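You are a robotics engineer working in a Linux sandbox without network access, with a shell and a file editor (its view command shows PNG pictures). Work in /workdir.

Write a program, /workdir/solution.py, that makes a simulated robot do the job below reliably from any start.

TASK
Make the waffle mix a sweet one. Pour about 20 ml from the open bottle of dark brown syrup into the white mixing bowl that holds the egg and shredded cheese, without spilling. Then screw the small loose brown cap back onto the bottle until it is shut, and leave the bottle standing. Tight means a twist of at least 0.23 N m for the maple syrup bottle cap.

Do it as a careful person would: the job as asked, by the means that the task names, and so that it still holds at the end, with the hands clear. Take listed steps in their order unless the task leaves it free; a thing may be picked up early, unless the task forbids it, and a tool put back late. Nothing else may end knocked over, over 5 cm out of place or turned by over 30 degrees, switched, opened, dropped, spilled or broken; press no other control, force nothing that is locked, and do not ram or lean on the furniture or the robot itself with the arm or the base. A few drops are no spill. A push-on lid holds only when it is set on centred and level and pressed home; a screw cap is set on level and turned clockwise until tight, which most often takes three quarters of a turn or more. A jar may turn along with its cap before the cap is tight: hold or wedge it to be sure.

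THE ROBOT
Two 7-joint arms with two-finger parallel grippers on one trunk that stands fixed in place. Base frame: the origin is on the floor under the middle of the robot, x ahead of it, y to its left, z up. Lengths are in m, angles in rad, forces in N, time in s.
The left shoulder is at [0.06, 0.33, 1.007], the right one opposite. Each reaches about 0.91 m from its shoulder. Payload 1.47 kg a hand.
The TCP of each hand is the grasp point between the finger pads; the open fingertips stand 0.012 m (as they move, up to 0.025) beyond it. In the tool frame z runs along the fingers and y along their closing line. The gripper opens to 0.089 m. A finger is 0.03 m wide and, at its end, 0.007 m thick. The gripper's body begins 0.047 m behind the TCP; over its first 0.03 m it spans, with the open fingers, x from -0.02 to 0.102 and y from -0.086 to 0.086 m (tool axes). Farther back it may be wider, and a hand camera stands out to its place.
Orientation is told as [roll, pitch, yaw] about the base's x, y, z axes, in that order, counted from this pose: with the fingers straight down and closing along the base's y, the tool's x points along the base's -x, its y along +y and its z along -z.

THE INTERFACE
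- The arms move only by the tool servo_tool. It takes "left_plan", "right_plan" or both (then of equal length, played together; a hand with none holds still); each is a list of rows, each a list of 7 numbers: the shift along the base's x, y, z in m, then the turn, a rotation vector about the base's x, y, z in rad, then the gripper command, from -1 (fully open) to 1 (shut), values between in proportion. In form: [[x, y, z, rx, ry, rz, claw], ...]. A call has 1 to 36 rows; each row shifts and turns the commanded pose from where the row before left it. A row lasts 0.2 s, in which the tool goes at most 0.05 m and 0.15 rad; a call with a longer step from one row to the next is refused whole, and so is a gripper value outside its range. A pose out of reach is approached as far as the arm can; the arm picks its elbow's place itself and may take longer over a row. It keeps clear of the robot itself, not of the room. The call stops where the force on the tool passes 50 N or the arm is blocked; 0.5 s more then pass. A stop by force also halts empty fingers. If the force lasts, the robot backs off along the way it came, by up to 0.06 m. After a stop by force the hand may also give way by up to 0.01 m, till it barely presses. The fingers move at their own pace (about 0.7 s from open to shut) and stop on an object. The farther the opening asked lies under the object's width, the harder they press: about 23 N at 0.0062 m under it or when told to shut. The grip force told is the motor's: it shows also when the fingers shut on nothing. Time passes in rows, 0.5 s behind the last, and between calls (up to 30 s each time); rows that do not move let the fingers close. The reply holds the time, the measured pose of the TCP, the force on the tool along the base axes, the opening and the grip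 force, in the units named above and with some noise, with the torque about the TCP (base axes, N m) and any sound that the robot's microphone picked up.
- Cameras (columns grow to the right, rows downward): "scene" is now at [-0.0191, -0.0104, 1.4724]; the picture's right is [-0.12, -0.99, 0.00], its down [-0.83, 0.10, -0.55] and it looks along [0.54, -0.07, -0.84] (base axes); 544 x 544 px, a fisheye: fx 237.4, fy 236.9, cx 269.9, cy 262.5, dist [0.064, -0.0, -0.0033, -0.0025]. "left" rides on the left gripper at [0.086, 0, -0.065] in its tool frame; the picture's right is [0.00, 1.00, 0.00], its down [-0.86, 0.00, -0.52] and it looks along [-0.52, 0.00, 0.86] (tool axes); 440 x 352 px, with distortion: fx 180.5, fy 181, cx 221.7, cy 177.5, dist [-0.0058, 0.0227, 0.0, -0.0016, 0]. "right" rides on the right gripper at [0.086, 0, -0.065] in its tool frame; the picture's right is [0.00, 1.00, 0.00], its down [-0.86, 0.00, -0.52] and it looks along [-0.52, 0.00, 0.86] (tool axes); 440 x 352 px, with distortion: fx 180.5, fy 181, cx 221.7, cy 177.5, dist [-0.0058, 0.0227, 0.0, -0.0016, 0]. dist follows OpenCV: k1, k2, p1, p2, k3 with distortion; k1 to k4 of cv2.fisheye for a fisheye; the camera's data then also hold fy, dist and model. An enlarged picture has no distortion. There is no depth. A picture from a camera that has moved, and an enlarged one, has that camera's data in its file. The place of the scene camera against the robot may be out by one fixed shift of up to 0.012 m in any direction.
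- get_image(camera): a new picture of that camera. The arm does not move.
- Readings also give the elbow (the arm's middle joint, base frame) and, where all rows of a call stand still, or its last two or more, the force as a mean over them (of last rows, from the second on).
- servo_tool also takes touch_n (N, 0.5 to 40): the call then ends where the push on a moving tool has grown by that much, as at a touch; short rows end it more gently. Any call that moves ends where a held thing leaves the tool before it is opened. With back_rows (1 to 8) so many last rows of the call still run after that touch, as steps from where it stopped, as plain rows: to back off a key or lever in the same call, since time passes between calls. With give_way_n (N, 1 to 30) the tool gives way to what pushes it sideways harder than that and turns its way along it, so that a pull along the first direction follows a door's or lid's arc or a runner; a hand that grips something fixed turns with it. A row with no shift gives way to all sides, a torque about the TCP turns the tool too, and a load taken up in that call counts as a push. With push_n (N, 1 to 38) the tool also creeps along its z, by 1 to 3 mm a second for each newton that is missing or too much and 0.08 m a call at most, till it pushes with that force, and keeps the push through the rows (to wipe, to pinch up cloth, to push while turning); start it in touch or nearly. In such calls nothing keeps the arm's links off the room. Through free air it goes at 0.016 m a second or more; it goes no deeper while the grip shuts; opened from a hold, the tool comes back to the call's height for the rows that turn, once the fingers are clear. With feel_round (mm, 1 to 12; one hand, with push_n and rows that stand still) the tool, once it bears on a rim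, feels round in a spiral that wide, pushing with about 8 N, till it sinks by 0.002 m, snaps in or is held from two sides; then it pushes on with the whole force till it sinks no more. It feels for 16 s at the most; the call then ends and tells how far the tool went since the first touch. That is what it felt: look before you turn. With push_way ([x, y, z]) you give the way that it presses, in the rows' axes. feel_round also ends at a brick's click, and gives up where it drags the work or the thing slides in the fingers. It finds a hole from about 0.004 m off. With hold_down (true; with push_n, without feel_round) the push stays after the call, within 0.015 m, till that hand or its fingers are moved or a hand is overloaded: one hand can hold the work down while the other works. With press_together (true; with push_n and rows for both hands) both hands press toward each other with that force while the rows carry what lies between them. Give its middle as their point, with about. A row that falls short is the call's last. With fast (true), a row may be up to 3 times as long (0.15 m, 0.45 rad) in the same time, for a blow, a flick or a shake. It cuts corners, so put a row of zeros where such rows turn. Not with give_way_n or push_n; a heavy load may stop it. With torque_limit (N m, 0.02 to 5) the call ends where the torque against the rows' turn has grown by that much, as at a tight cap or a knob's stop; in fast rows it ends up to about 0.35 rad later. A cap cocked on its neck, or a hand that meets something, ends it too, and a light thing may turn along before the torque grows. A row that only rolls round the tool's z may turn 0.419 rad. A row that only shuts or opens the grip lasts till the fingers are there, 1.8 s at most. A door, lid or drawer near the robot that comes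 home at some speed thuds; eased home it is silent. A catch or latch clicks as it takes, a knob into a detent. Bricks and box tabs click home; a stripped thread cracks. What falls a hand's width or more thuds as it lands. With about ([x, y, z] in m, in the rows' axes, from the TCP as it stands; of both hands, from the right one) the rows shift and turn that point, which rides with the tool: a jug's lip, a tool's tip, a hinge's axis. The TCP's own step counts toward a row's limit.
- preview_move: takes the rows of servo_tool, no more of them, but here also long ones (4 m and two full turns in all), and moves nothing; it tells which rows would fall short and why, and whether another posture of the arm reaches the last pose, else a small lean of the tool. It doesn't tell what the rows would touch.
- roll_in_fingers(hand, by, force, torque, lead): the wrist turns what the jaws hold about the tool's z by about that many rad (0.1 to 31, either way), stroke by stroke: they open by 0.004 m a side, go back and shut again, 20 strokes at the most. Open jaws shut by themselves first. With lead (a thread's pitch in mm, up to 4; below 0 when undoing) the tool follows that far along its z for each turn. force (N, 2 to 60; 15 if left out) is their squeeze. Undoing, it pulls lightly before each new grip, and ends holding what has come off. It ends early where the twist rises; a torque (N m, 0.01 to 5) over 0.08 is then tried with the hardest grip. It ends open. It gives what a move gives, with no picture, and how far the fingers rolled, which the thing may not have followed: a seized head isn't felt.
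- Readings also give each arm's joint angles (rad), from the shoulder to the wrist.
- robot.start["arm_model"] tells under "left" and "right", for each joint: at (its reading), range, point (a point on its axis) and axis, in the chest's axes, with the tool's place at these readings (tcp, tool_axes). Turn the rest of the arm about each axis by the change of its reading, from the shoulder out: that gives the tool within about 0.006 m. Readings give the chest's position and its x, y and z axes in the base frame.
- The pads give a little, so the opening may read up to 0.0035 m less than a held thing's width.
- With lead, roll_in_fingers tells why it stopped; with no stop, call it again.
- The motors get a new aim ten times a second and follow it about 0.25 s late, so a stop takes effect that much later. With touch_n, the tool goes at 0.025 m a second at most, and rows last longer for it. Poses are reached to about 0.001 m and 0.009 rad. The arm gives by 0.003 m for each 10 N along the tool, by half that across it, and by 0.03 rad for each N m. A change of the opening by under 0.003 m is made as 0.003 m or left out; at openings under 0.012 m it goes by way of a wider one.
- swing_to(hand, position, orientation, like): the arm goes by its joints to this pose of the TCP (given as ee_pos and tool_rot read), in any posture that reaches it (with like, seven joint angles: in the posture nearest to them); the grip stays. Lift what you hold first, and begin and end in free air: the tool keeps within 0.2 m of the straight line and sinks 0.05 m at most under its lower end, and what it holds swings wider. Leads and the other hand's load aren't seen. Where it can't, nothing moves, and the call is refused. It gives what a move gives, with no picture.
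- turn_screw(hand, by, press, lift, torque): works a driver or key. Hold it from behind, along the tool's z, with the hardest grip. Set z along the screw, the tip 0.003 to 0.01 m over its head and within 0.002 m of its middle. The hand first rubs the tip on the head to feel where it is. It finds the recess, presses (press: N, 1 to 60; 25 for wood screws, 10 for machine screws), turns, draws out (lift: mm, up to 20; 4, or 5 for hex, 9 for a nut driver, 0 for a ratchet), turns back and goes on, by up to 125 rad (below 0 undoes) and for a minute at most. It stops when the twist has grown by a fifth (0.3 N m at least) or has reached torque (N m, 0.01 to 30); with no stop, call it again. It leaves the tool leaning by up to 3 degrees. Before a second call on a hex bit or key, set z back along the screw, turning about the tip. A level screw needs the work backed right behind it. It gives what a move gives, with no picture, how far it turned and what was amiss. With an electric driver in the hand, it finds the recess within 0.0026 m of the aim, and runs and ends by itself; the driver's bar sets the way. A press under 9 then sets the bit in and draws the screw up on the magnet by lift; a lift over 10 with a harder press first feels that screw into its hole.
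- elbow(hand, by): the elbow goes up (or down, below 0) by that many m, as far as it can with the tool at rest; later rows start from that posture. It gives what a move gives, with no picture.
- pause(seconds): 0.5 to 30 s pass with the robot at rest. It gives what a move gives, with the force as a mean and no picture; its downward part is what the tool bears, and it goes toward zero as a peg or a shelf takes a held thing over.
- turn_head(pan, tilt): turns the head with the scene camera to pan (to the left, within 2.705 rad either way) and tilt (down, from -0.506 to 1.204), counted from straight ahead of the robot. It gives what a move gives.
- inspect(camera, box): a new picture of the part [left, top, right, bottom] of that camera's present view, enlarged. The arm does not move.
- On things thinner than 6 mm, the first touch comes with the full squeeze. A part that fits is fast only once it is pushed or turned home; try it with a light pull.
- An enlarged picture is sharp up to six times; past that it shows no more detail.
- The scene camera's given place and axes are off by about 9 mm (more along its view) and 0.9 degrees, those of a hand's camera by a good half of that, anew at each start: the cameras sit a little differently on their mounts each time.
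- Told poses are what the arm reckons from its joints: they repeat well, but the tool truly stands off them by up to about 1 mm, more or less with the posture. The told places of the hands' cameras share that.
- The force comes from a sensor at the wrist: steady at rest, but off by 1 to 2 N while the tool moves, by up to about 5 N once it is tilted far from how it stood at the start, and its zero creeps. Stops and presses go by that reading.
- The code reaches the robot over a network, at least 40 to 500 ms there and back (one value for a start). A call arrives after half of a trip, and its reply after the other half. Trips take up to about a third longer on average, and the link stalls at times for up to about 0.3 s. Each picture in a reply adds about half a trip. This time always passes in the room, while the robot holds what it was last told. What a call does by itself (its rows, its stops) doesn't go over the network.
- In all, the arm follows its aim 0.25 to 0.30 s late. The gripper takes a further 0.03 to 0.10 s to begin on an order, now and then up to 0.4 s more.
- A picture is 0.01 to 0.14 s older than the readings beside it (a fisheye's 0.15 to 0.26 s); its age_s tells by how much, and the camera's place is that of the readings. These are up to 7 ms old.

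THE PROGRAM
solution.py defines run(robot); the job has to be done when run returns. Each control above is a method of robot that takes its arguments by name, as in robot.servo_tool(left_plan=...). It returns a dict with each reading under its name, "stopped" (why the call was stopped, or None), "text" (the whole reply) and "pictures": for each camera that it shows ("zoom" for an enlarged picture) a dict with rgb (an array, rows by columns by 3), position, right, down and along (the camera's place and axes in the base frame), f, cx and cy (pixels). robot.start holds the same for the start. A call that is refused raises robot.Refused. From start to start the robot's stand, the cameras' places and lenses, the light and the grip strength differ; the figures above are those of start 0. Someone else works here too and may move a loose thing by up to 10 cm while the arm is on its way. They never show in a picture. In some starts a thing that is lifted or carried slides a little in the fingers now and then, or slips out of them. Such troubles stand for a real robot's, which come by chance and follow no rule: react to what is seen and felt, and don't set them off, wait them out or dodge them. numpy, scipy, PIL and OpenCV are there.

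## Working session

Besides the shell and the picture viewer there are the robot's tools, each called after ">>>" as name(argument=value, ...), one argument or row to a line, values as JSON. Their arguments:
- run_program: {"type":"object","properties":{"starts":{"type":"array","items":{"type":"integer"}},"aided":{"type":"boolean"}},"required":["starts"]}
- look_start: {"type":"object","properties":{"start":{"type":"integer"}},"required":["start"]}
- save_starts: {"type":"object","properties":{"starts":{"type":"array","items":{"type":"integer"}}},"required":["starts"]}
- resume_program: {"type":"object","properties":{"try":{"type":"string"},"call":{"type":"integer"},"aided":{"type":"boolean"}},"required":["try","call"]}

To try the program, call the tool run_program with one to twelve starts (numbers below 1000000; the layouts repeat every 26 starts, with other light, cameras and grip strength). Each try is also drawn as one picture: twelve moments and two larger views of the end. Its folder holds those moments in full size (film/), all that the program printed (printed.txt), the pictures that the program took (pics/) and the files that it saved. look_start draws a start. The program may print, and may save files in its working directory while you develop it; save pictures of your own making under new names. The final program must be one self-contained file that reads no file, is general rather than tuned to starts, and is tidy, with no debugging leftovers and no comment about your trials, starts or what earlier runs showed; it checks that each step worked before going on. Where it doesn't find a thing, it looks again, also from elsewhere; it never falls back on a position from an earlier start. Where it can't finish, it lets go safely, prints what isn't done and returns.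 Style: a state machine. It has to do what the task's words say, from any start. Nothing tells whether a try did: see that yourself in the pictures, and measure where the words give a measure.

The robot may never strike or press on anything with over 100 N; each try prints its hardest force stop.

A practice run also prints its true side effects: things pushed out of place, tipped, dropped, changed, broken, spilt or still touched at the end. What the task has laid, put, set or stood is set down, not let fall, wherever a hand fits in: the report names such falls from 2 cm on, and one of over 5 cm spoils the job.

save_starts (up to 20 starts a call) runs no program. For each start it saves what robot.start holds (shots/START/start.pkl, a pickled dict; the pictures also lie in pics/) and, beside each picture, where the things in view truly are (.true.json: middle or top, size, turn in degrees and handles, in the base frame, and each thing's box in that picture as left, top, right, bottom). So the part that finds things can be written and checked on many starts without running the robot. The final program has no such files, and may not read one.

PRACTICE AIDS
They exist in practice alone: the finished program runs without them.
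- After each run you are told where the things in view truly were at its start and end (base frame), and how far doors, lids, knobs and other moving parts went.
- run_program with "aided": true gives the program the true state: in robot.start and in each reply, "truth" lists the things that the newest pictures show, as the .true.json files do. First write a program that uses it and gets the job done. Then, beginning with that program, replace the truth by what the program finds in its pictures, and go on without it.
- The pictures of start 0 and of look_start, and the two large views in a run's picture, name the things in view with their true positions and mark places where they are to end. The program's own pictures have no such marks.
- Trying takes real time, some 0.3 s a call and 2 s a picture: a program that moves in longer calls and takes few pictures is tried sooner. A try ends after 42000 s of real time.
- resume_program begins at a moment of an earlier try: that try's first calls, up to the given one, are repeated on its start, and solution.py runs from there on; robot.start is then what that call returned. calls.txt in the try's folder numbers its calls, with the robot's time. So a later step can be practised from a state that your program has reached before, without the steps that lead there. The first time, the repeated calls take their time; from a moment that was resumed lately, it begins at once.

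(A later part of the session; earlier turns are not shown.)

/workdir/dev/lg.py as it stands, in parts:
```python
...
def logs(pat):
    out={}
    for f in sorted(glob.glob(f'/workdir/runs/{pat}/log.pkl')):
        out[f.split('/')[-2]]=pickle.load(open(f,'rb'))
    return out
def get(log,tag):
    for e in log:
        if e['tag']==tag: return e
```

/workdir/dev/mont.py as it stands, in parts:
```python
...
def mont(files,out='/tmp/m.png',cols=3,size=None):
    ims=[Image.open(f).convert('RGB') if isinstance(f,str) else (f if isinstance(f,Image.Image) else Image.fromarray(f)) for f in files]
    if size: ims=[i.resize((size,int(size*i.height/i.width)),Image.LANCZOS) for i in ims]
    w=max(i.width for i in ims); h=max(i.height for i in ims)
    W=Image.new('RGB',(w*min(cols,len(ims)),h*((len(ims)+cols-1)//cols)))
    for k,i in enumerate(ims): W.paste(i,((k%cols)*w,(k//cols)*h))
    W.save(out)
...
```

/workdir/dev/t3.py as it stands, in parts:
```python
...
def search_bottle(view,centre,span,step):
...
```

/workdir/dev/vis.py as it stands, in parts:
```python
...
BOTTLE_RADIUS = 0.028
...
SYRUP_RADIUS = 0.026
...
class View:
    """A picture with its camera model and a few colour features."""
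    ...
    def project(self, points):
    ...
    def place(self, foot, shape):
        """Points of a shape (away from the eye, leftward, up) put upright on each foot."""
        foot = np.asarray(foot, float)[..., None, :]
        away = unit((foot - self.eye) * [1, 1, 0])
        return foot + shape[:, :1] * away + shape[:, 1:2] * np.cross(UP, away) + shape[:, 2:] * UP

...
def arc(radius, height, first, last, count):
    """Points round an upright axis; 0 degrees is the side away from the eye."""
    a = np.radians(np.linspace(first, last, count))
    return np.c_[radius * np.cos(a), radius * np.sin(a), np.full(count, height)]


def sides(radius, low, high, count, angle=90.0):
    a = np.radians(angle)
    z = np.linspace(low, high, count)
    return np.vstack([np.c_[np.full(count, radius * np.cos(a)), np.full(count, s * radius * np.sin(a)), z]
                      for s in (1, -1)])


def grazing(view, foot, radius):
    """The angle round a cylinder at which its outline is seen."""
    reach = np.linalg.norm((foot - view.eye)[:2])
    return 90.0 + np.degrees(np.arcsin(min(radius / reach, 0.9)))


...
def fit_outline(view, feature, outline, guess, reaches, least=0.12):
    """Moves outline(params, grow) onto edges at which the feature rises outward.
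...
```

View /tmp/m.png

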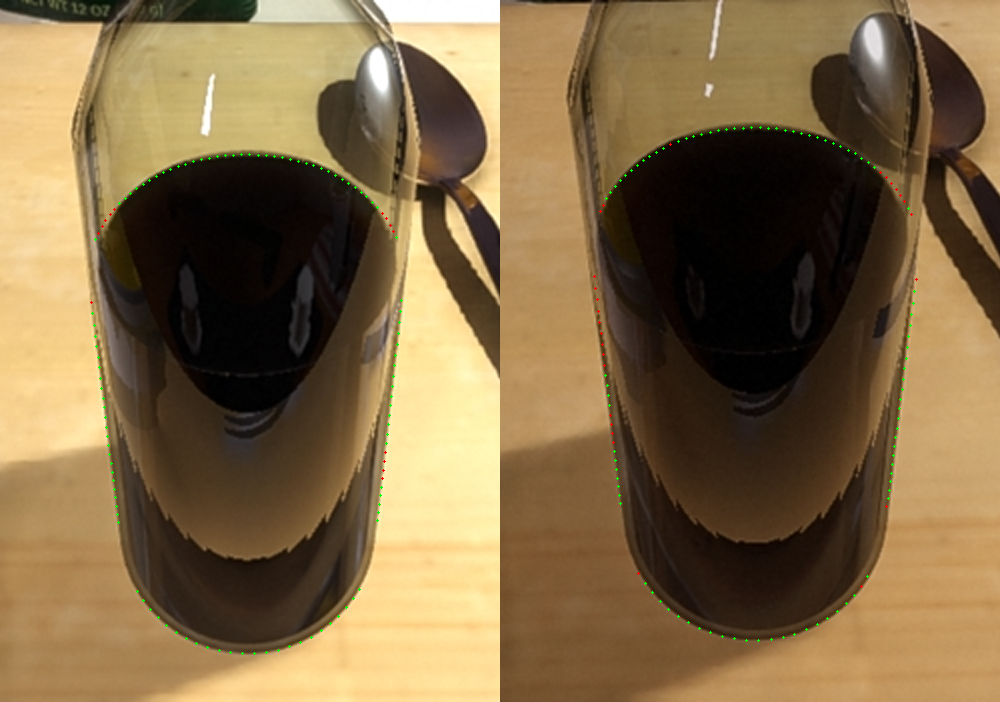

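```bash
cd /workdir; ls; ls dev runs; cat dev/h.py; cat dev/vis.py
```

```text
dev
pics
runs
shots
solution.py
start0
dev:
__pycache__
collect1.py
h.py
kin.py
ld.py
lg.py
mont.py
t1.py
t2.py
t3.py
vis.py
vol.py

runs:
002_start1
004_start0
005_start0
006_start0
007_start0
008_start0
009_start0
010_start0
011_start1
011_start2
011_start3
011_start4
011_start5
011_start6
011_start7
011_start8
012_start10
012_start2
012_start6
012_start7
012_start9
import numpy as np, json, pickle
from scipy.spatial.transform import Rotation as Rot
R0=np.diag([-1.,1,-1])
def side_R(yaw,pitch=0,roll=0):
    z=np.array([np.cos(yaw)*np.cos(pitch),np.sin(yaw)*np.cos(pitch),-np.sin(pitch)])
    y=np.array([np.sin(yaw),-np.cos(yaw),0]); x=np.cross(y,z)
    return np.c_[x,y,z]@Rot.from_rotvec([0,0,roll]).as_matrix()
def down_R(yaw):
    return Rot.from_rotvec([0,0,yaw]).as_matrix()@R0
class H:
    def __init__(s,robot):
        s.r=robot; s.last=robot.start; s.g={'left':-1,'right':-1}; s.truth={}; s.note(robot.start); s.n=0
    def note(s,d):
        if 'left_ee_pos' in d: s.last=d
        t=d.get('truth')
        if t:
            if isinstance(t,dict): t=t.get('things',t)
            for x in t:
                try: s.truth[x['name']]=x
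                except Exception: pass
        return d
    def pose(s,side):
        return np.array(s.last[side+'_ee_pos']),Rot.from_euler('xyz',s.last[side+'_tool_rot']).as_matrix()@R0
    def move(s,side,p=None,R=None,g=None,v=0.03,w=0.12,**kw):
        p0,Ra=s.pose(side)
        dp=np.zeros(3) if p is None else np.array(p)-p0
        dr=np.zeros(3) if R is None else Rot.from_matrix(R@Ra.T).as_rotvec()
        if g is not None: s.g[side]=g
        n=int(max(1,np.ceil(np.linalg.norm(dp)/v),np.ceil(np.linalg.norm(dr)/w)))
        rows=[list(map(float,np.r_[dp/n,dr/n,s.g[side]]))]*n
        while rows:
            d=s.note(s.r.servo_tool(**{side+'_plan':rows[:36]},**kw)); rows=rows[36:]
            if d['stopped']:
                if 'as was asked' not in d['stopped']: print(d['stopped'])
                break
        return d
    def swing(s,side,p,R,like=None):
        kw={} if like is None else {'like':like}
        return s.note(s.r.swing_to(hand=side,position=list(map(float,p)),orientation=list(map(float,Rot.from_matrix(R@R0.T).as_euler('xyz'))),**kw))
    def pic(s,cam): return s.note(s.r.get_image(camera=cam))['pictures'][cam]
    def zoom(s,cam,box): return s.note(s.r.inspect(camera=cam,box=[int(b) for b in box]))['pictures']['zoom']
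def project(c,P):
    d=np.atleast_2d(P)-c['position']; x,y,z=d@c['right'],d@c['down'],d@c['along']
    k=c.get('dist'); fy=c.get('fy',c['f'])
    if c.get('model')=='fisheye':
        r=np.hypot(x,y); t=np.arctan2(r,z); td=t*(1+k[0]*t**2+k[1]*t**4+k[2]*t**6+k[3]*t**8); a,b=td*x/r,td*y/r
    else:
        a,b=x/z,y/z
        if k is not None:
            r2=a*a+b*b; m=1+k[0]*r2+k[1]*r2**2+k[4]*r2**3
            a,b=a*m+2*k[2]*a*b+k[3]*(r2+2*a*a),b*m+k[2]*(r2+2*b*b)+2*k[3]*a*b
    return np.c_[c['f']*a+c['cx'],fy*b+c['cy']]
def zoom_at(h,cam,c,P,half):
    u=project(c,P)[0]; Ht,Wd=c['rgb'].shape[:2]; hy=half*Ht/Wd
    u[0]=np.clip(u[0],half,Wd-half); u[1]=np.clip(u[1],hy,Ht-hy)
    return h.zoom(cam,[u[0]-half,u[1]-hy,u[0]+half,u[1]+hy])
def path(h,side,poses,**kw):
    p0,Ra=h.pose(side); rows=[]
    for p,R in poses:
        rows.append(list(map(float,np.r_[p-p0,Rot.from_matrix(R@Ra.T).as_rotvec(),h.g[side]]))); p0,Ra=p,R
    while rows:
        d=h.note(h.r.servo_tool(**{side+'_plan':rows[:36]},**kw)); rows=rows[36:]
        if d['stopped']:
            print(d['stopped']); break
    return d
def brief(h,side,tag=''):
    d=h.last
    print(tag,d['time_s'],d[side+'_ee_pos'],d[side+'_tool_rot'],'F',d[side+'_force'],'T',d[side+'_ft_torque'],'op',d[side+'_opening'],d[side+'_finger_force'],'q',d[side+'_joint angles'],d['stopped'])
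def claw(w): return 1-2*w/0.0889
def msg(d): print('>>',[l for l in d['text'].split('\n') if not (l.startswith('left') or l.startswith('right') or l.startswith('chest') or l.startswith('head'))])
import warnings; warnings.simplefilter('ignore')
import cv2
import numpy as np
from scipy.ndimage import map_coordinates
from scipy.optimize import least_squares

UP = np.array([0.0, 0.0, 1.0])
BOTTLE_RADIUS = 0.028
BOTTLE_HEIGHT = 0.165
NECK_RADIUS = 0.012
SYRUP_RADIUS = 0.026
SYRUP_FLOOR = 0.002
BOWL_RADIUS = 0.082
BOWL_HEIGHT = 0.053
CAP_RADIUS = 0.0143
CAP_HEIGHT = 0.016


def unit(v):
    return v / np.linalg.norm(v, axis=-1, keepdims=True)


class View:
    """A picture with its camera model and a few colour features."""

    def __init__(self, picture):
        self.data = picture
        self.eye = np.asarray(picture["position"], float)
        self.axes = np.array([picture["right"], picture["down"], picture["along"]], float)
        self.height, self.width = picture["rgb"].shape[:2]
        rgb = cv2.GaussianBlur(picture["rgb"].astype(np.float32), (0, 0), 0.8)
        red, green, blue = np.moveaxis(rgb + 6.0, 2, 0)
        self.light = np.log((red + green + blue) / 3)
        self.yellow = np.log((red + green) / (2 * blue))
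        self.red = np.log(red / green)

    def project(self, points):
        x, y, z = np.moveaxis((points - self.eye) @ self.axes.T, -1, 0)
        k = self.data.get("dist")
        if self.data.get("model") == "fisheye":
            r = np.hypot(x, y) + 1e-9
            t = np.arctan2(r, z)
            scale = t * np.polyval([k[3], k[2], k[1], k[0], 1.0], t * t) / r
            a, b = x * scale, y * scale
        else:
            z = np.maximum(z, 1e-3)
            a, b = x / z, y / z
            if k is not None:
                r2 = np.minimum(a * a + b * b, 3.0)
                m = np.polyval([k[4], k[1], k[0], 1.0], r2)
                a, b = (a * m + 2 * k[2] * a * b + k[3] * (r2 + 2 * a * a),
                        b * m + 2 * k[3] * a * b + k[2] * (r2 + 2 * b * b))
        f = self.data["f"]
        return np.stack([f * a + self.data["cx"], self.data.get("fy", f) * b + self.data["cy"]], -1)

    @staticmethod
    def read(feature, pixels):
        return map_coordinates(feature, [pixels[..., 1], pixels[..., 0]], order=1, cval=np.nan)

    def place(self, foot, shape):
        """Points of a shape (away from the eye, leftward, up) put upright on each foot."""
        foot = np.asarray(foot, float)[..., None, :]
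        away = unit((foot - self.eye) * [1, 1, 0])
        return foot + shape[:, :1] * away + shape[:, 1:2] * np.cross(UP, away) + shape[:, 2:] * UP

    def at(self, feature, foot, shape):
        return self.read(feature, self.project(self.place(foot, shape)))


def arc(radius, height, first, last, count):
    """Points round an upright axis; 0 degrees is the side away from the eye."""
    a = np.radians(np.linspace(first, last, count))
    return np.c_[radius * np.cos(a), radius * np.sin(a), np.full(count, height)]


def sides(radius, low, high, count, angle=90.0):
    a = np.radians(angle)
    z = np.linspace(low, high, count)
    return np.vstack([np.c_[np.full(count, radius * np.cos(a)), np.full(count, s * radius * np.sin(a)), z]
                      for s in (1, -1)])


def grazing(view, foot, radius):
    """The angle round a cylinder at which its outline is seen."""
    reach = np.linalg.norm((foot - view.eye)[:2])
    return 90.0 + np.degrees(np.arcsin(min(radius / reach, 0.9)))


def column(view, foot, radius, low, high, count=24, grow=0.0):
    """The outline of an upright cylinder seen from above: far top arc, sides, near bottom arc."""
    r = radius + grow
    edge = grazing(view, foot, radius)
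    return np.vstack([arc(r, high + grow / 2, -80, 80, 2 * count),
                      sides(r, low + 0.1 * (high - low), high - 0.05 * (high - low), count, edge),
                      arc(r, low - grow / 2, 125, 235, count)])


def fit_outline(view, feature, outline, guess, reaches, least=0.12):
    """Moves outline(params, grow) onto edges at which the feature rises outward.

    Gives the parameters and, for each outline point, whether an edge lies on it."""
    params = np.array(guess, float)
    for reach in reaches:
        base = view.project(outline(params, 0.0))
        outward = view.project(outline(params, 0.001)) - base
        tangent = np.gradient(base, axis=0)
        normal = unit(np.c_[tangent[:, 1], -tangent[:, 0]] + 1e-9)
        normal *= np.sign(np.sum(normal * outward, 1))[:, None]
        per_mm = np.median(np.linalg.norm(outward, axis=1))
        steps = np.arange(-reach * per_mm - 2, reach * per_mm + 2.01, 0.5)
        profile = view.read(feature, base[:, None] + steps[:, None] * normal[:, None])
        rise = np.nan_to_num(profile[:, 6:] - profile[:, :-6], nan=-1.0)
        best = np.clip(np.argmax(rise, 1), 1, rise.shape[1] - 2)
        a, b, c = (rise[np.arange(len(best)), best + k] for k in (-1, 0, 1))
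        offset = steps[best + 3] + 0.25 * np.clip((a - c) / np.minimum(a - 2 * b + c, -1e-6), -1, 1)
        found = base + offset[:, None] * normal
        weight = (b > least) * np.sqrt(np.clip(b / (3 * least), 0, 1))

        def misses(p):
            return np.sum((view.project(outline(p, 0.0)) - found) * normal, 1)

        params = least_squares(lambda p: weight * misses(p), params, loss="cauchy",
                               f_scale=max(0.6, 0.15 * reach * per_mm), x_scale=0.001, max_nfev=20).x
    return params, (weight > 0) & (np.abs(misses(params)) < max(1.2, 0.4 * per_mm))


def grid(centre, span, step):
    ticks = np.arange(-span, span + step / 2, step)
    x, y = np.meshgrid(ticks, ticks)
    return np.asarray(centre, float) + np.c_[x.ravel(), y.ravel(), np.zeros(x.size)]
```

```bash
cd /workdir; cat dev/collect1.py; cat dev/t3.py; cat dev/lg.py dev/mont.py dev/ld.py dev/vol.py; cat solution.py
```

```text
import sys; sys.path.insert(0,'/workdir/dev')
from h import *
BN,WN,CN='maple syrup bottle','white mixing bowl','maple syrup bottle cap'
def run(robot):
    h=H(robot); log=[]
    rng=np.random.default_rng(int(abs(robot.start['left_ee_pos'][0])*1e4))
    def T(n): return np.array(h.truth[n]['centre'])
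    def keep(tag,c):
        log.append(dict(tag=tag,pic=c,truth=json.loads(json.dumps(h.truth)),read={k:v for k,v in h.last.items() if k not in('pictures','truth','text','arm_model')}))
        return c
    def st(tag,n,side):
        t=h.truth.get(n)
        if t is None: print(tag,'not seen'); return
        p,R=h.pose(side); print(tag,h.last['time_s'],t['centre'],t['tilt'],'in tool',((np.array(t['centre'])-p)@R*1000).round(1),h.last[side+'_opening'])
    try:
        h.swing('left',[0.42,0.36,1.2],down_R(-np.pi/2),[0,-0.2,0,1.3,0,1.5,1.6]); brief(h,'left')
        h.swing('right',[0.5,-0.3,1.17],side_R(-0.2,0),[0.3,-0.5,0,2.5,-2.5,0.7,2.6])
        h.note(robot.turn_head(pan=0.0,tilt=0.62))
        cs=keep('scene',h.pic('scene'))
        keep('scene_zoom',zoom_at(h,'scene',cs,T(WN),85))
        B=T(BN); W=T(WN); print('start',B,W)
        RL=down_R(-np.pi/2)
        h.move('left',[W[0]-0.09,W[1]+0.17,1.12],RL); brief(h,'left')
        keep('left_watch',h.pic('left'))
        az=np.arctan2(B[1]+0.33,B[0]-0.06); yaw=az-0.3; R=side_R(yaw)
        G=np.array([B[0],B[1],1.014])
        h.move('right',G-0.15*R[:,2]+[0,0,0.09],R)
        c=keep('right_far',h.pic('right')); print('far',T(BN),T(WN))
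        B=T(BN); G=np.array([B[0],B[1],1.014])
        h.move('right',G-0.06*R[:,2]+[0,0,0.05],R)
        c=keep('right_near',h.pic('right')); print('near',T(BN),T(WN))
        keep('right_near_zoom',zoom_at(h,'right',c,T(BN)-[0,0,0.025],80))
        B=T(BN); G=np.array([B[0],B[1],1.014])
        h.move('right',G-0.002*R[:,2],R,v=0.02)
        keep('right_at',h.pic('right')); st('at',BN,'right')
        h.move('right',g=1)
        keep('right_grip',h.pic('right')); st('grip',BN,'right')
        f0=h.note(robot.pause(seconds=3))['right_mean force']
        p0=h.pose('right')[0]+[0,0,0.04]
        h.move('right',p0,v=0.01)
        f1=h.note(robot.pause(seconds=3))['right_mean force']; print('weight',f0[2]-f1[2])
        keep('right_lift',h.pic('right')); st('lift',BN,'right')
        h.pic('left'); W=T(WN)
        P=np.array([W[0],W[1],1.055])+0.095*R[:,1]; n=20
        def tilt(t): return side_R(yaw,0,-np.radians(t))
        path(h,'right',[(p0+(P-p0)*(k/n)**1.5,tilt(60*k/n)) for k in range(1,n+1)])
        keep('right_tilt',h.pic('right')); st('tilt',BN,'right')
        keep('left_tilt',h.pic('left')); print('bowl',T(WN))
        path(h,'right',[(p0+(P-p0)*(k/n)**1.5,tilt(60*k/n)) for k in range(n-1,-1,-1)])
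        keep('right_back',h.pic('right')); st('back',BN,'right')
        h.move('right',p0-[0,0,0.05],R,v=0.004,touch_n=3)
        h.move('right',g=-1)
        h.move('right',G-0.06*R[:,2]+[0,0,0.05],R)
        c=keep('right_near2',h.pic('right')); print('near',T(BN),T(WN))
        keep('right_near2_zoom',zoom_at(h,'right',c,T(BN)-[0,0,0.025],80))
        h.pic('left'); C=T(CN); print('cap',C)
        h.g['left']=claw(0.055)
        h.move('left',C+[0,0,0.08],RL)
        c=keep('left_above',h.pic('left')); C=T(CN); print('cap',C)
        keep('left_above_zoom',zoom_at(h,'left',c,C,40))
        h.move('left',C+[0,0,0.04],RL)
        c=keep('left_low',h.pic('left')); C=T(CN); print('cap',C)
        h.move('left',C,RL,v=0.003,touch_n=3)
        h.move('left',h.pose('left')[0]+[0,0,0.005],RL)
        h.move('left',g=1); keep('left_grip',h.pic('left')); st('cgrip',CN,'left')
        h.move('left',h.pose('left')[0]+[0,0,0.06],RL)
        keep('left_lift',h.pic('left')); st('clift',CN,'left')
        W0=np.array(log[0]['truth'][WN]['centre'])
        S=np.array([W0[0]-0.10,W0[1]+0.125,1.014])
        RL=down_R(-np.pi/2+0.4)
        h.move('left',[S[0]-0.02,S[1]+0.12,1.145],RL)
        keep('left_wait',h.pic('left')); st('cwait',CN,'left')
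        h.pic('right'); B=T(BN); G=np.array([B[0],B[1],1.014])
        h.move('right',G-0.002*R[:,2],R,v=0.02); h.move('right',g=1)
        h.move('right',h.pose('right')[0]+[0,0,0.075],v=0.015)
        R2=side_R(0.42,0)
        h.move('right',S-0.002*R2[:,2]+[0,0,0.075],R2,v=0.02)
        keep('right_over',h.pic('right')); st('over',BN,'right')
        h.move('right',S-0.002*R2[:,2]+[0,0,0.03],R2,v=0.02)
        h.move('right',S-0.002*R2[:,2]-[0,0,0.01],R2,v=0.004,touch_n=3)
        h.move('right',g=claw(0.066)); h.move('right',S-0.002*R2[:,2],R2)
        keep('right_spot_open',h.pic('right'))
        h.move('right',g=1)
        c=keep('right_spot',h.pic('right')); st('spot',BN,'right')
        keep('right_spot_zoom',h.zoom('right',[110,40,330,216]))
        keep('right_spot_zoom2',h.zoom('right',[120,150,320,310]))
        a=rng.uniform(0,6.28); off=rng.uniform(0.0015,0.005)*np.array([np.cos(a),np.sin(a),0])
        B=T(BN); h.move('left',np.r_[B[:2],1.135]+off,RL); brief(h,'left','hover')
        keep('right_hover',h.pic('right')); keep('right_hover_zoom',h.zoom('right',[130,0,310,144])); keep('left_hover',h.pic('left')); st('hover',CN,'left')
        print('offset',(T(CN)-T(BN))[:2]*1000,off*1000)
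        d=h.note(robot.servo_tool(left_plan=[[0,0,-0.002,0,0,0,1]]*12,touch_n=3)); print('touch',d['left_ee_pos'],d['time_s'])
        if d['left_ee_pos'][2]>1.122:
            d=h.note(robot.servo_tool(left_plan=[[0,0,0,0,0,0,1]]*5,push_n=8,feel_round=6)); msg(d)
        keep('right_seated',h.pic('right')); st('seated',CN,'left'); st('seated',BN,'right')
        d=h.note(robot.roll_in_fingers(hand='left',by=12,force=15,torque=0.35,lead=3)); msg(d); brief(h,'left')
        keep('right_done',h.pic('right')); st('done',CN,'left'); st('done',BN,'right')
    finally:
        pickle.dump(log,open('log.pkl','wb'))
from vis import *; from lg import *; from mont import *
np.set_printoptions(precision=2,suppress=True,linewidth=160)
def search_bottle(view,centre,span,step):
    feet=grid(centre,span,step); best=(-9,None,None)
    for h in np.arange(0.05,0.116,2*step):
        i=view.at(view.light,feet,column(view,centre,SYRUP_RADIUS,SYRUP_FLOOR,h,6,-1.3*step))
        o=view.at(view.light,feet,column(view,centre,SYRUP_RADIUS,SYRUP_FLOOR,h,6,1.3*step+0.001))
        s=np.nan_to_num(np.clip(o-i,-0.5,1.2)).mean(1)
        k=s.argmax()
        if s[k]>best[0]: best=(s[k],feet[k],h)
    return best
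if __name__=='__main__':
  L=logs('011*'); ims=[]; profs=[]
  for k,log in L.items():
    for tag in ('right_near_zoom','right_near2_zoom'):
        e=get(log,tag); v=View(e['pic']); B=np.array(e['truth']['maple syrup bottle']['centre']); B[2]=0.934
        s,foot,h=search_bottle(v,B,0.03,0.003)
        out=lambda p,g: v.place(p[:3],column(v,p[:3],SYRUP_RADIUS,SYRUP_FLOOR,p[3],24,g))
        p,ok=fit_outline(v,v.light,out,np.r_[foot,h],[4,2,1.2,1.2])
        out2=lambda p,g: out(np.r_[p[:2],0.934,p[2]],g)
        p2,ok2=fit_outline(v,v.light,out2,np.r_[foot[:2],h],[4,2,1.2,1.2])
        print(k,round(s,2),(p[:3]-B)*1000,round(p[3]*1000,2),[round(x.mean(),2) for x in (ok[:48],ok[48:96],ok[96:])],'|',(p2[:2]-B[:2])*1000,round(p2[2]*1000,2),round(ok2.mean(),2))
        if tag=='right_near_zoom' and len(ims)<2:
            im=cv2.resize(e['pic']['rgb'],None,fx=2,fy=2,interpolation=cv2.INTER_CUBIC)
            for u,o in zip(v.project(out(p,0)),ok): cv2.circle(im,(int(u[0]*2+0.5+0.5),int(u[1]*2+1)),1,(0,255,0) if o else (255,0,0),-1)
            ims.append(im[:,200:700])
        gs=np.arange(-0.003,0.0041,0.00025)
        pr=np.array([v.read(v.light,v.project(out(p,g))) for g in gs])
        profs.append([np.nanmedian(pr[:,a:b],1) for a,b in ((0,48),(48,72),(72,96),(96,120))])
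  print(gs*1000); print(np.mean(profs,0))
  mont(ims,cols=2)
import pickle,glob,numpy as np
def logs(pat):
    out={}
    for f in sorted(glob.glob(f'/workdir/runs/{pat}/log.pkl')):
        out[f.split('/')[-2]]=pickle.load(open(f,'rb'))
    return out
def get(log,tag):
    for e in log:
        if e['tag']==tag: return e
import sys
from PIL import Image
def mont(files,out='/tmp/m.png',cols=3,size=None):
    ims=[Image.open(f).convert('RGB') if isinstance(f,str) else (f if isinstance(f,Image.Image) else Image.fromarray(f)) for f in files]
    if size: ims=[i.resize((size,int(size*i.height/i.width)),Image.LANCZOS) for i in ims]
    w=max(i.width for i in ims); h=max(i.height for i in ims)
    W=Image.new('RGB',(w*min(cols,len(ims)),h*((len(ims)+cols-1)//cols)))
    for k,i in enumerate(ims): W.paste(i,((k%cols)*w,(k//cols)*h))
    W.save(out)
if __name__=='__main__':
    mont(sys.argv[3:],cols=int(sys.argv[1]),size=int(sys.argv[2]) or None)
import json,numpy as np,glob,os
from PIL import Image
def load(f):
    c=json.load(open(f[:-4]+'.json')); c={k:(np.array(v) if isinstance(v,list) else v) for k,v in c.items()}
    c['rgb']=np.array(Image.open(f).convert('RGB')); return c
import numpy as np
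PZ=np.array([0.003,0.113,0.130,0.143,0.165]); PR=np.array([0.026,0.026,0.0207,0.010,0.010])
Z=np.linspace(PZ[0],PZ[-1],325); Z=(Z[1:]+Z[:-1])/2; dz=Z[1]-Z[0]; Rr=np.interp(Z,PZ,PR)
def held(t,head=0):
    # ml below the horizontal plane through the lip
    x=(PR[-1]*np.sin(t)-(PZ[-1]-Z)*np.cos(t)-head)/np.sin(t)   # liquid where radial coord (towards lip) > x
    c=np.clip(x/Rr,-1,1)
    return 1e6*dz*np.sum(Rr**2*(np.arccos(c)-c*np.sqrt(1-c*c)))
def vlevel(h): return 1e6*dz*np.sum(np.pi*Rr**2*np.clip((h-Z)/dz+0.5,0,1))
if __name__=='__main__':
    for d in range(50,101,3): print(d,round(held(np.radians(d)),1),round(held(np.radians(d),0.002),1))
    print([ (h,round(vlevel(h))) for h in (0.06,0.07,0.08,0.089,0.1,0.11,0.12,0.165)])
import sys; sys.path.insert(0,'/workdir/dev')
from h import *
BN,WN,CN='maple syrup bottle','white mixing bowl','maple syrup bottle cap'
def run(robot):
    h=H(robot)
    def T(n): return np.array(h.truth[n]['centre'])
    def st():
        h.pic('right'); t=h.truth[BN]; p,R=h.pose('right'); q=(np.array(t['centre'])-p)@R*1000
        return f"{(t['centre'][2]-1.0165)*1000:.0f}/{q[0]:.0f}"+(f"t{t['tilt']}" if t['tilt']>1 else ''), q[0]
    h.swing('right',[0.5,-0.3,1.17],side_R(-0.2,0),[0.3,-0.5,0,2.5,-2.5,0.7,2.6])
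    h.pic('right'); B=T(BN); R=side_R(0); G=np.array([B[0],B[1],1.014])
    h.move('right',G-0.15*R[:,2]+[0,0,0.05],R)
    for cyc in range(5):
        h.pic('right'); B=T(BN); G=np.array([B[0],B[1],1.014])
        h.move('right',G-0.002*R[:,2],R,v=0.02,g=-1); h.move('right',g=1)
        out=[]
        for dp in [[0,0,0.01],[0,0,0.01],[0,0,0.015],[0,0,0.02],[0,0,0.035],[-0.06,-0.1,0],[0,-0.05,0.05],[0.06,0.15,-0.05]]:
            d=h.move('right',h.pose('right')[0]+dp,R,v=0.015); s,x=st(); out.append(s+f"({d['right_force'][2]})")
            if x<-20: break
        print(cyc,h.last['time_s'],' '.join(out),[l for l in d['text'].split('\n') if 'sound' in l])
        h.move('right',h.pose('right')[0]-[0,0,0.12],R,v=0.005,touch_n=4)
        h.move('right',g=-1)
```

View /workdir/start0/pics/000_scene.png

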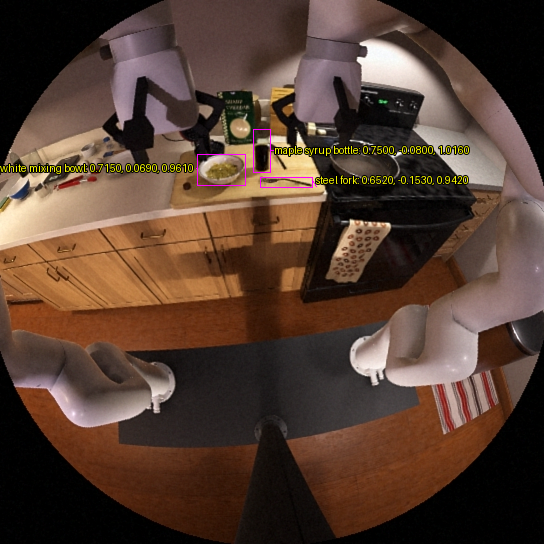

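```bash
cd /workdir/dev; python -c "
from lg import *; from mont import *
L=logs('011_start1'); log=L['011_start1']
print([e['tag'] for e in log])
mont([get(log,t)['pic']['rgb'] for t in ['scene','scene_zoom','left_watch','right_far','right_near','right_near_zoom','right_grip','right_lift','left_tilt']],cols=3,size=500)
"
```

```text
['scene', 'scene_zoom', 'left_watch', 'right_far', 'right_near', 'right_near_zoom', 'right_at', 'right_grip', 'right_lift', 'right_tilt', 'left_tilt', 'right_back', 'right_near2', 'right_near2_zoom', 'left_above', 'left_above_zoom', 'left_low', 'left_grip', 'left_lift', 'left_wait', 'right_over', 'right_spot_open', 'right_spot', 'right_spot_zoom', 'right_spot_zoom2', 'right_hover', 'right_hover_zoom', 'left_hover', 'right_seated', 'right_done']
```

View /tmp/m.png

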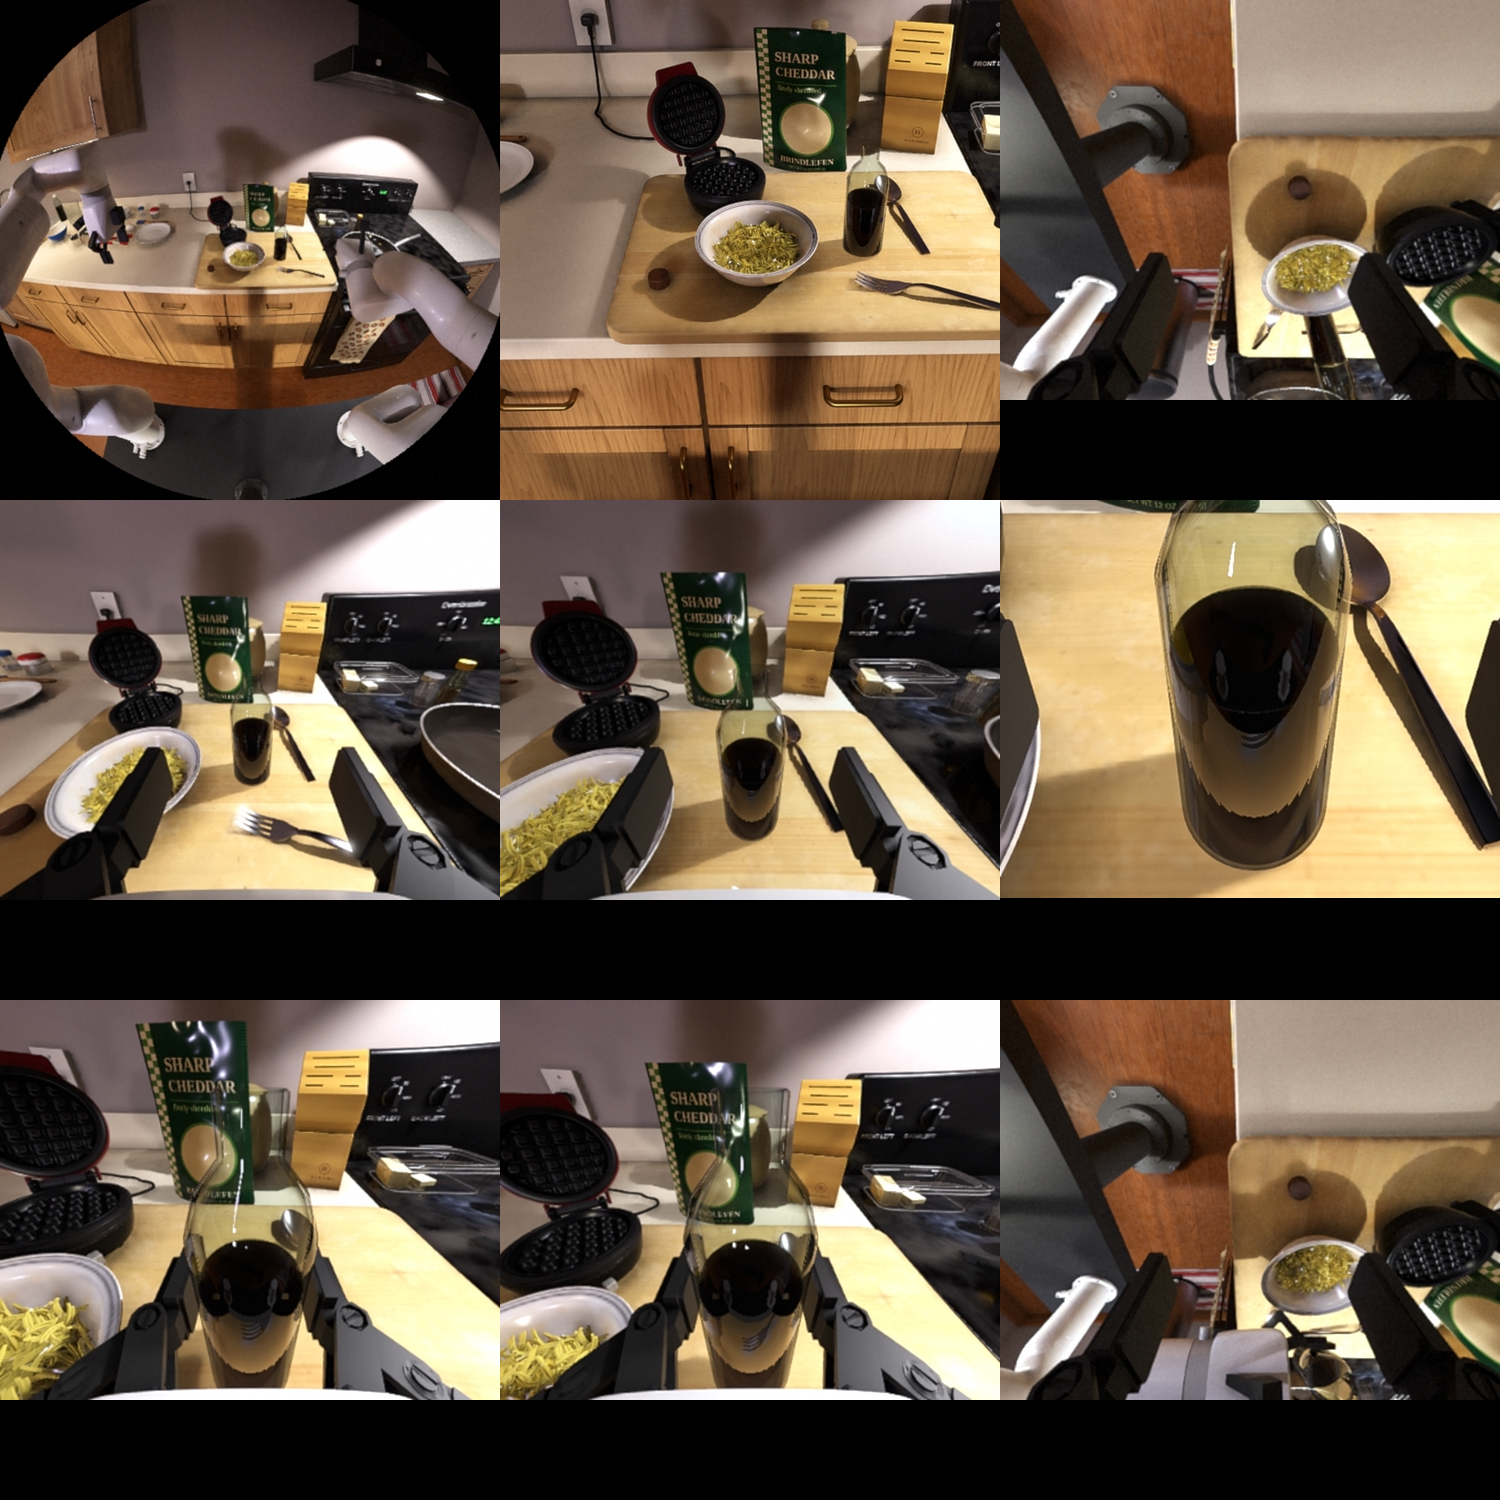

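```bash
cd /workdir/dev; cat > t4.py <<'EOF'
from vis import *; from lg import *; from mont import *
from t3 import search_bottle
np.set_printoptions(precision=2,suppress=True,linewidth=160)
def bottle_outline(view,foot,level,grow):
    r=BOTTLE_RADIUS+grow
    return view.place(foot,np.vstack([arc(SYRUP_RADIUS+grow,level+grow/2,-60,60,40),
        sides(r,0.008,0.9*level,24,grazing(view,foot,r)), arc(r,-grow/2,120,240,32)]))
def fit_bottle(v,foot,h,z=None):
    if z is None:
        out=lambda p,g: bottle_outline(v,p[:3],p[3],g)
        p,ok=fit_outline(v,v.light,out,np.r_[foot,h],[4,2,1.2,1.2]); return p,ok
    out=lambda p,g: bottle_outline(v,np.r_[p[:2],z],p[2],g)
    p,ok=fit_outline(v,v.light,out,np.r_[foot[:2],h],[4,2,1.2,1.2]); return np.r_[p[:2],z,p[2]],ok
if __name__=='__main__':
  L=logs('011*'); ims=[]; profs=[]
  for k,log in L.items():
    for tag in ('right_near_zoom','right_near2_zoom','right_far'):
        e=get(log,tag); v=View(e['pic']); B=np.array(e['truth']['maple syrup bottle']['centre']); B[2]=0.934
        s,foot,h=search_bottle(v,B,0.03,0.003)
        p,ok=fit_bottle(v,foot,h)
        print(k,tag[6:11],round(s,2),(p[:3]-B)*1000,round(p[3]*1000,2),[round(x.mean(),2) for x in (ok[:40],ok[40:88],ok[88:])])
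        if tag=='right_near_zoom' and len(ims)<4:
            im=cv2.resize(e['pic']['rgb'],None,fx=2,fy=2,interpolation=cv2.INTER_CUBIC)
            for u,o in zip(v.project(bottle_outline(v,p[:3],p[3],0)),ok): cv2.circle(im,(int(u[0]*2+0.5+0.5),int(u[1]*2+1)),1,(0,255,0) if o else (255,0,0),-1)
            ims.append(im[:,230:650])
  mont(ims,cols=4)
EOF
python t4.py
```

```text
011_start1 near_ 1.11 [ 1.35 -0.42  2.95] 81.06 [np.float64(0.82), np.float64(0.98), np.float64(1.0)]
011_start1 near2 1.13 [ 2.11 -0.55  2.83] 81.1 [np.float64(0.8), np.float64(0.94), np.float64(1.0)]
011_start1 far 1.14 [ 21.97   0.39 -19.73] 88.47 [np.float64(1.0), np.float64(1.0), np.float64(1.0)]
011_start2 near_ 1.11 [-0.47 -2.33 12.41] 80.15 [np.float64(0.78), np.float64(0.81), np.float64(0.94)]
011_start2 near2 1.12 [-0.38 -2.22 12.87] 80.16 [np.float64(0.88), np.float64(0.9), np.float64(0.94)]
011_start2 far 1.14 [ 19.78  -2.4  -10.03] 87.75 [np.float64(1.0), np.float64(1.0), np.float64(1.0)]
011_start3 near_ 1.12 [-2.67 -7.43  2.76] 71.01 [np.float64(1.0), np.float64(1.0), np.float64(1.0)]
011_start3 near2 1.1 [-1.87 -7.    2.44] 71.16 [np.float64(1.0), np.float64(0.98), np.float64(1.0)]
011_start3 far 1.13 [ 12.99  -6.76 -15.54] 75.87 [np.float64(1.0), np.float64(1.0), np.float64(1.0)]
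011_start4 near_ 1.13 [20.97 -0.8  -9.38] 91.28 [np.float64(0.72), np.float64(0.77), np.float64(0.69)]
011_start4 near2 1.13 [21.42 -0.84 -9.64] 91.45 [np.float64(0.62), np.float64(0.69), np.float64(0.66)]
011_start4 far 1.16 [ 39.48  -3.33 -22.78] 93.66 [np.float64(1.0), np.float64(1.0), np.float64(1.0)]
011_start5 near_ 1.13 [-7.9   2.63  4.22] 91.32 [np.float64(0.85), np.float64(0.9), np.float64(0.94)]
011_start5 near2 1.12 [-7.56  3.12  4.54] 91.26 [np.float64(0.9), np.float64(0.88), np.float64(0.88)]
011_start5 far 1.16 [ 17.92   3.7  -27.76] 104.41 [np.float64(1.0), np.float64(1.0), np.float64(1.0)]
011_start6 near_ 1.09 [4.68 3.82 0.22] 76.65 [np.float64(0.88), np.float64(1.0), np.float64(1.0)]
011_start6 near2 1.08 [4.27 3.89 0.26] 76.61 [np.float64(0.95), np.float64(1.0), np.float64(1.0)]
011_start6 far 1.12 [ 24.81   6.08 -22.37] 82.96 [np.float64(1.0), np.float64(1.0), np.float64(1.0)]
011_start7 near_ 1.01 [-7.7  -3.53 -0.31] 76.95 [np.float64(0.68), np.float64(0.77), np.float64(0.47)]
011_start7 near2 1.05 [-7.35 -3.29 -0.28] 76.79 [np.float64(0.68), np.float64(0.77), np.float64(0.53)]
011_start7 far 1.14 [ 1.72 -4.36 -9.6 ] 78.25 [np.float64(1.0), np.float64(1.0), np.float64(1.0)]
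011_start8 near_ 1.12 [ 4.17 -1.33  3.02] 87.51 [np.float64(0.8), np.float64(1.0), np.float64(1.0)]
011_start8 near2 1.13 [ 4.41 -0.96  2.89] 87.63 [np.float64(0.9), np.float64(1.0), np.float64(1.0)]
011_start8 far 1.16 [ 23.34  -0.36 -18.99] 95.99 [np.float64(1.0), np.float64(1.0), np.float64(1.0)]
```

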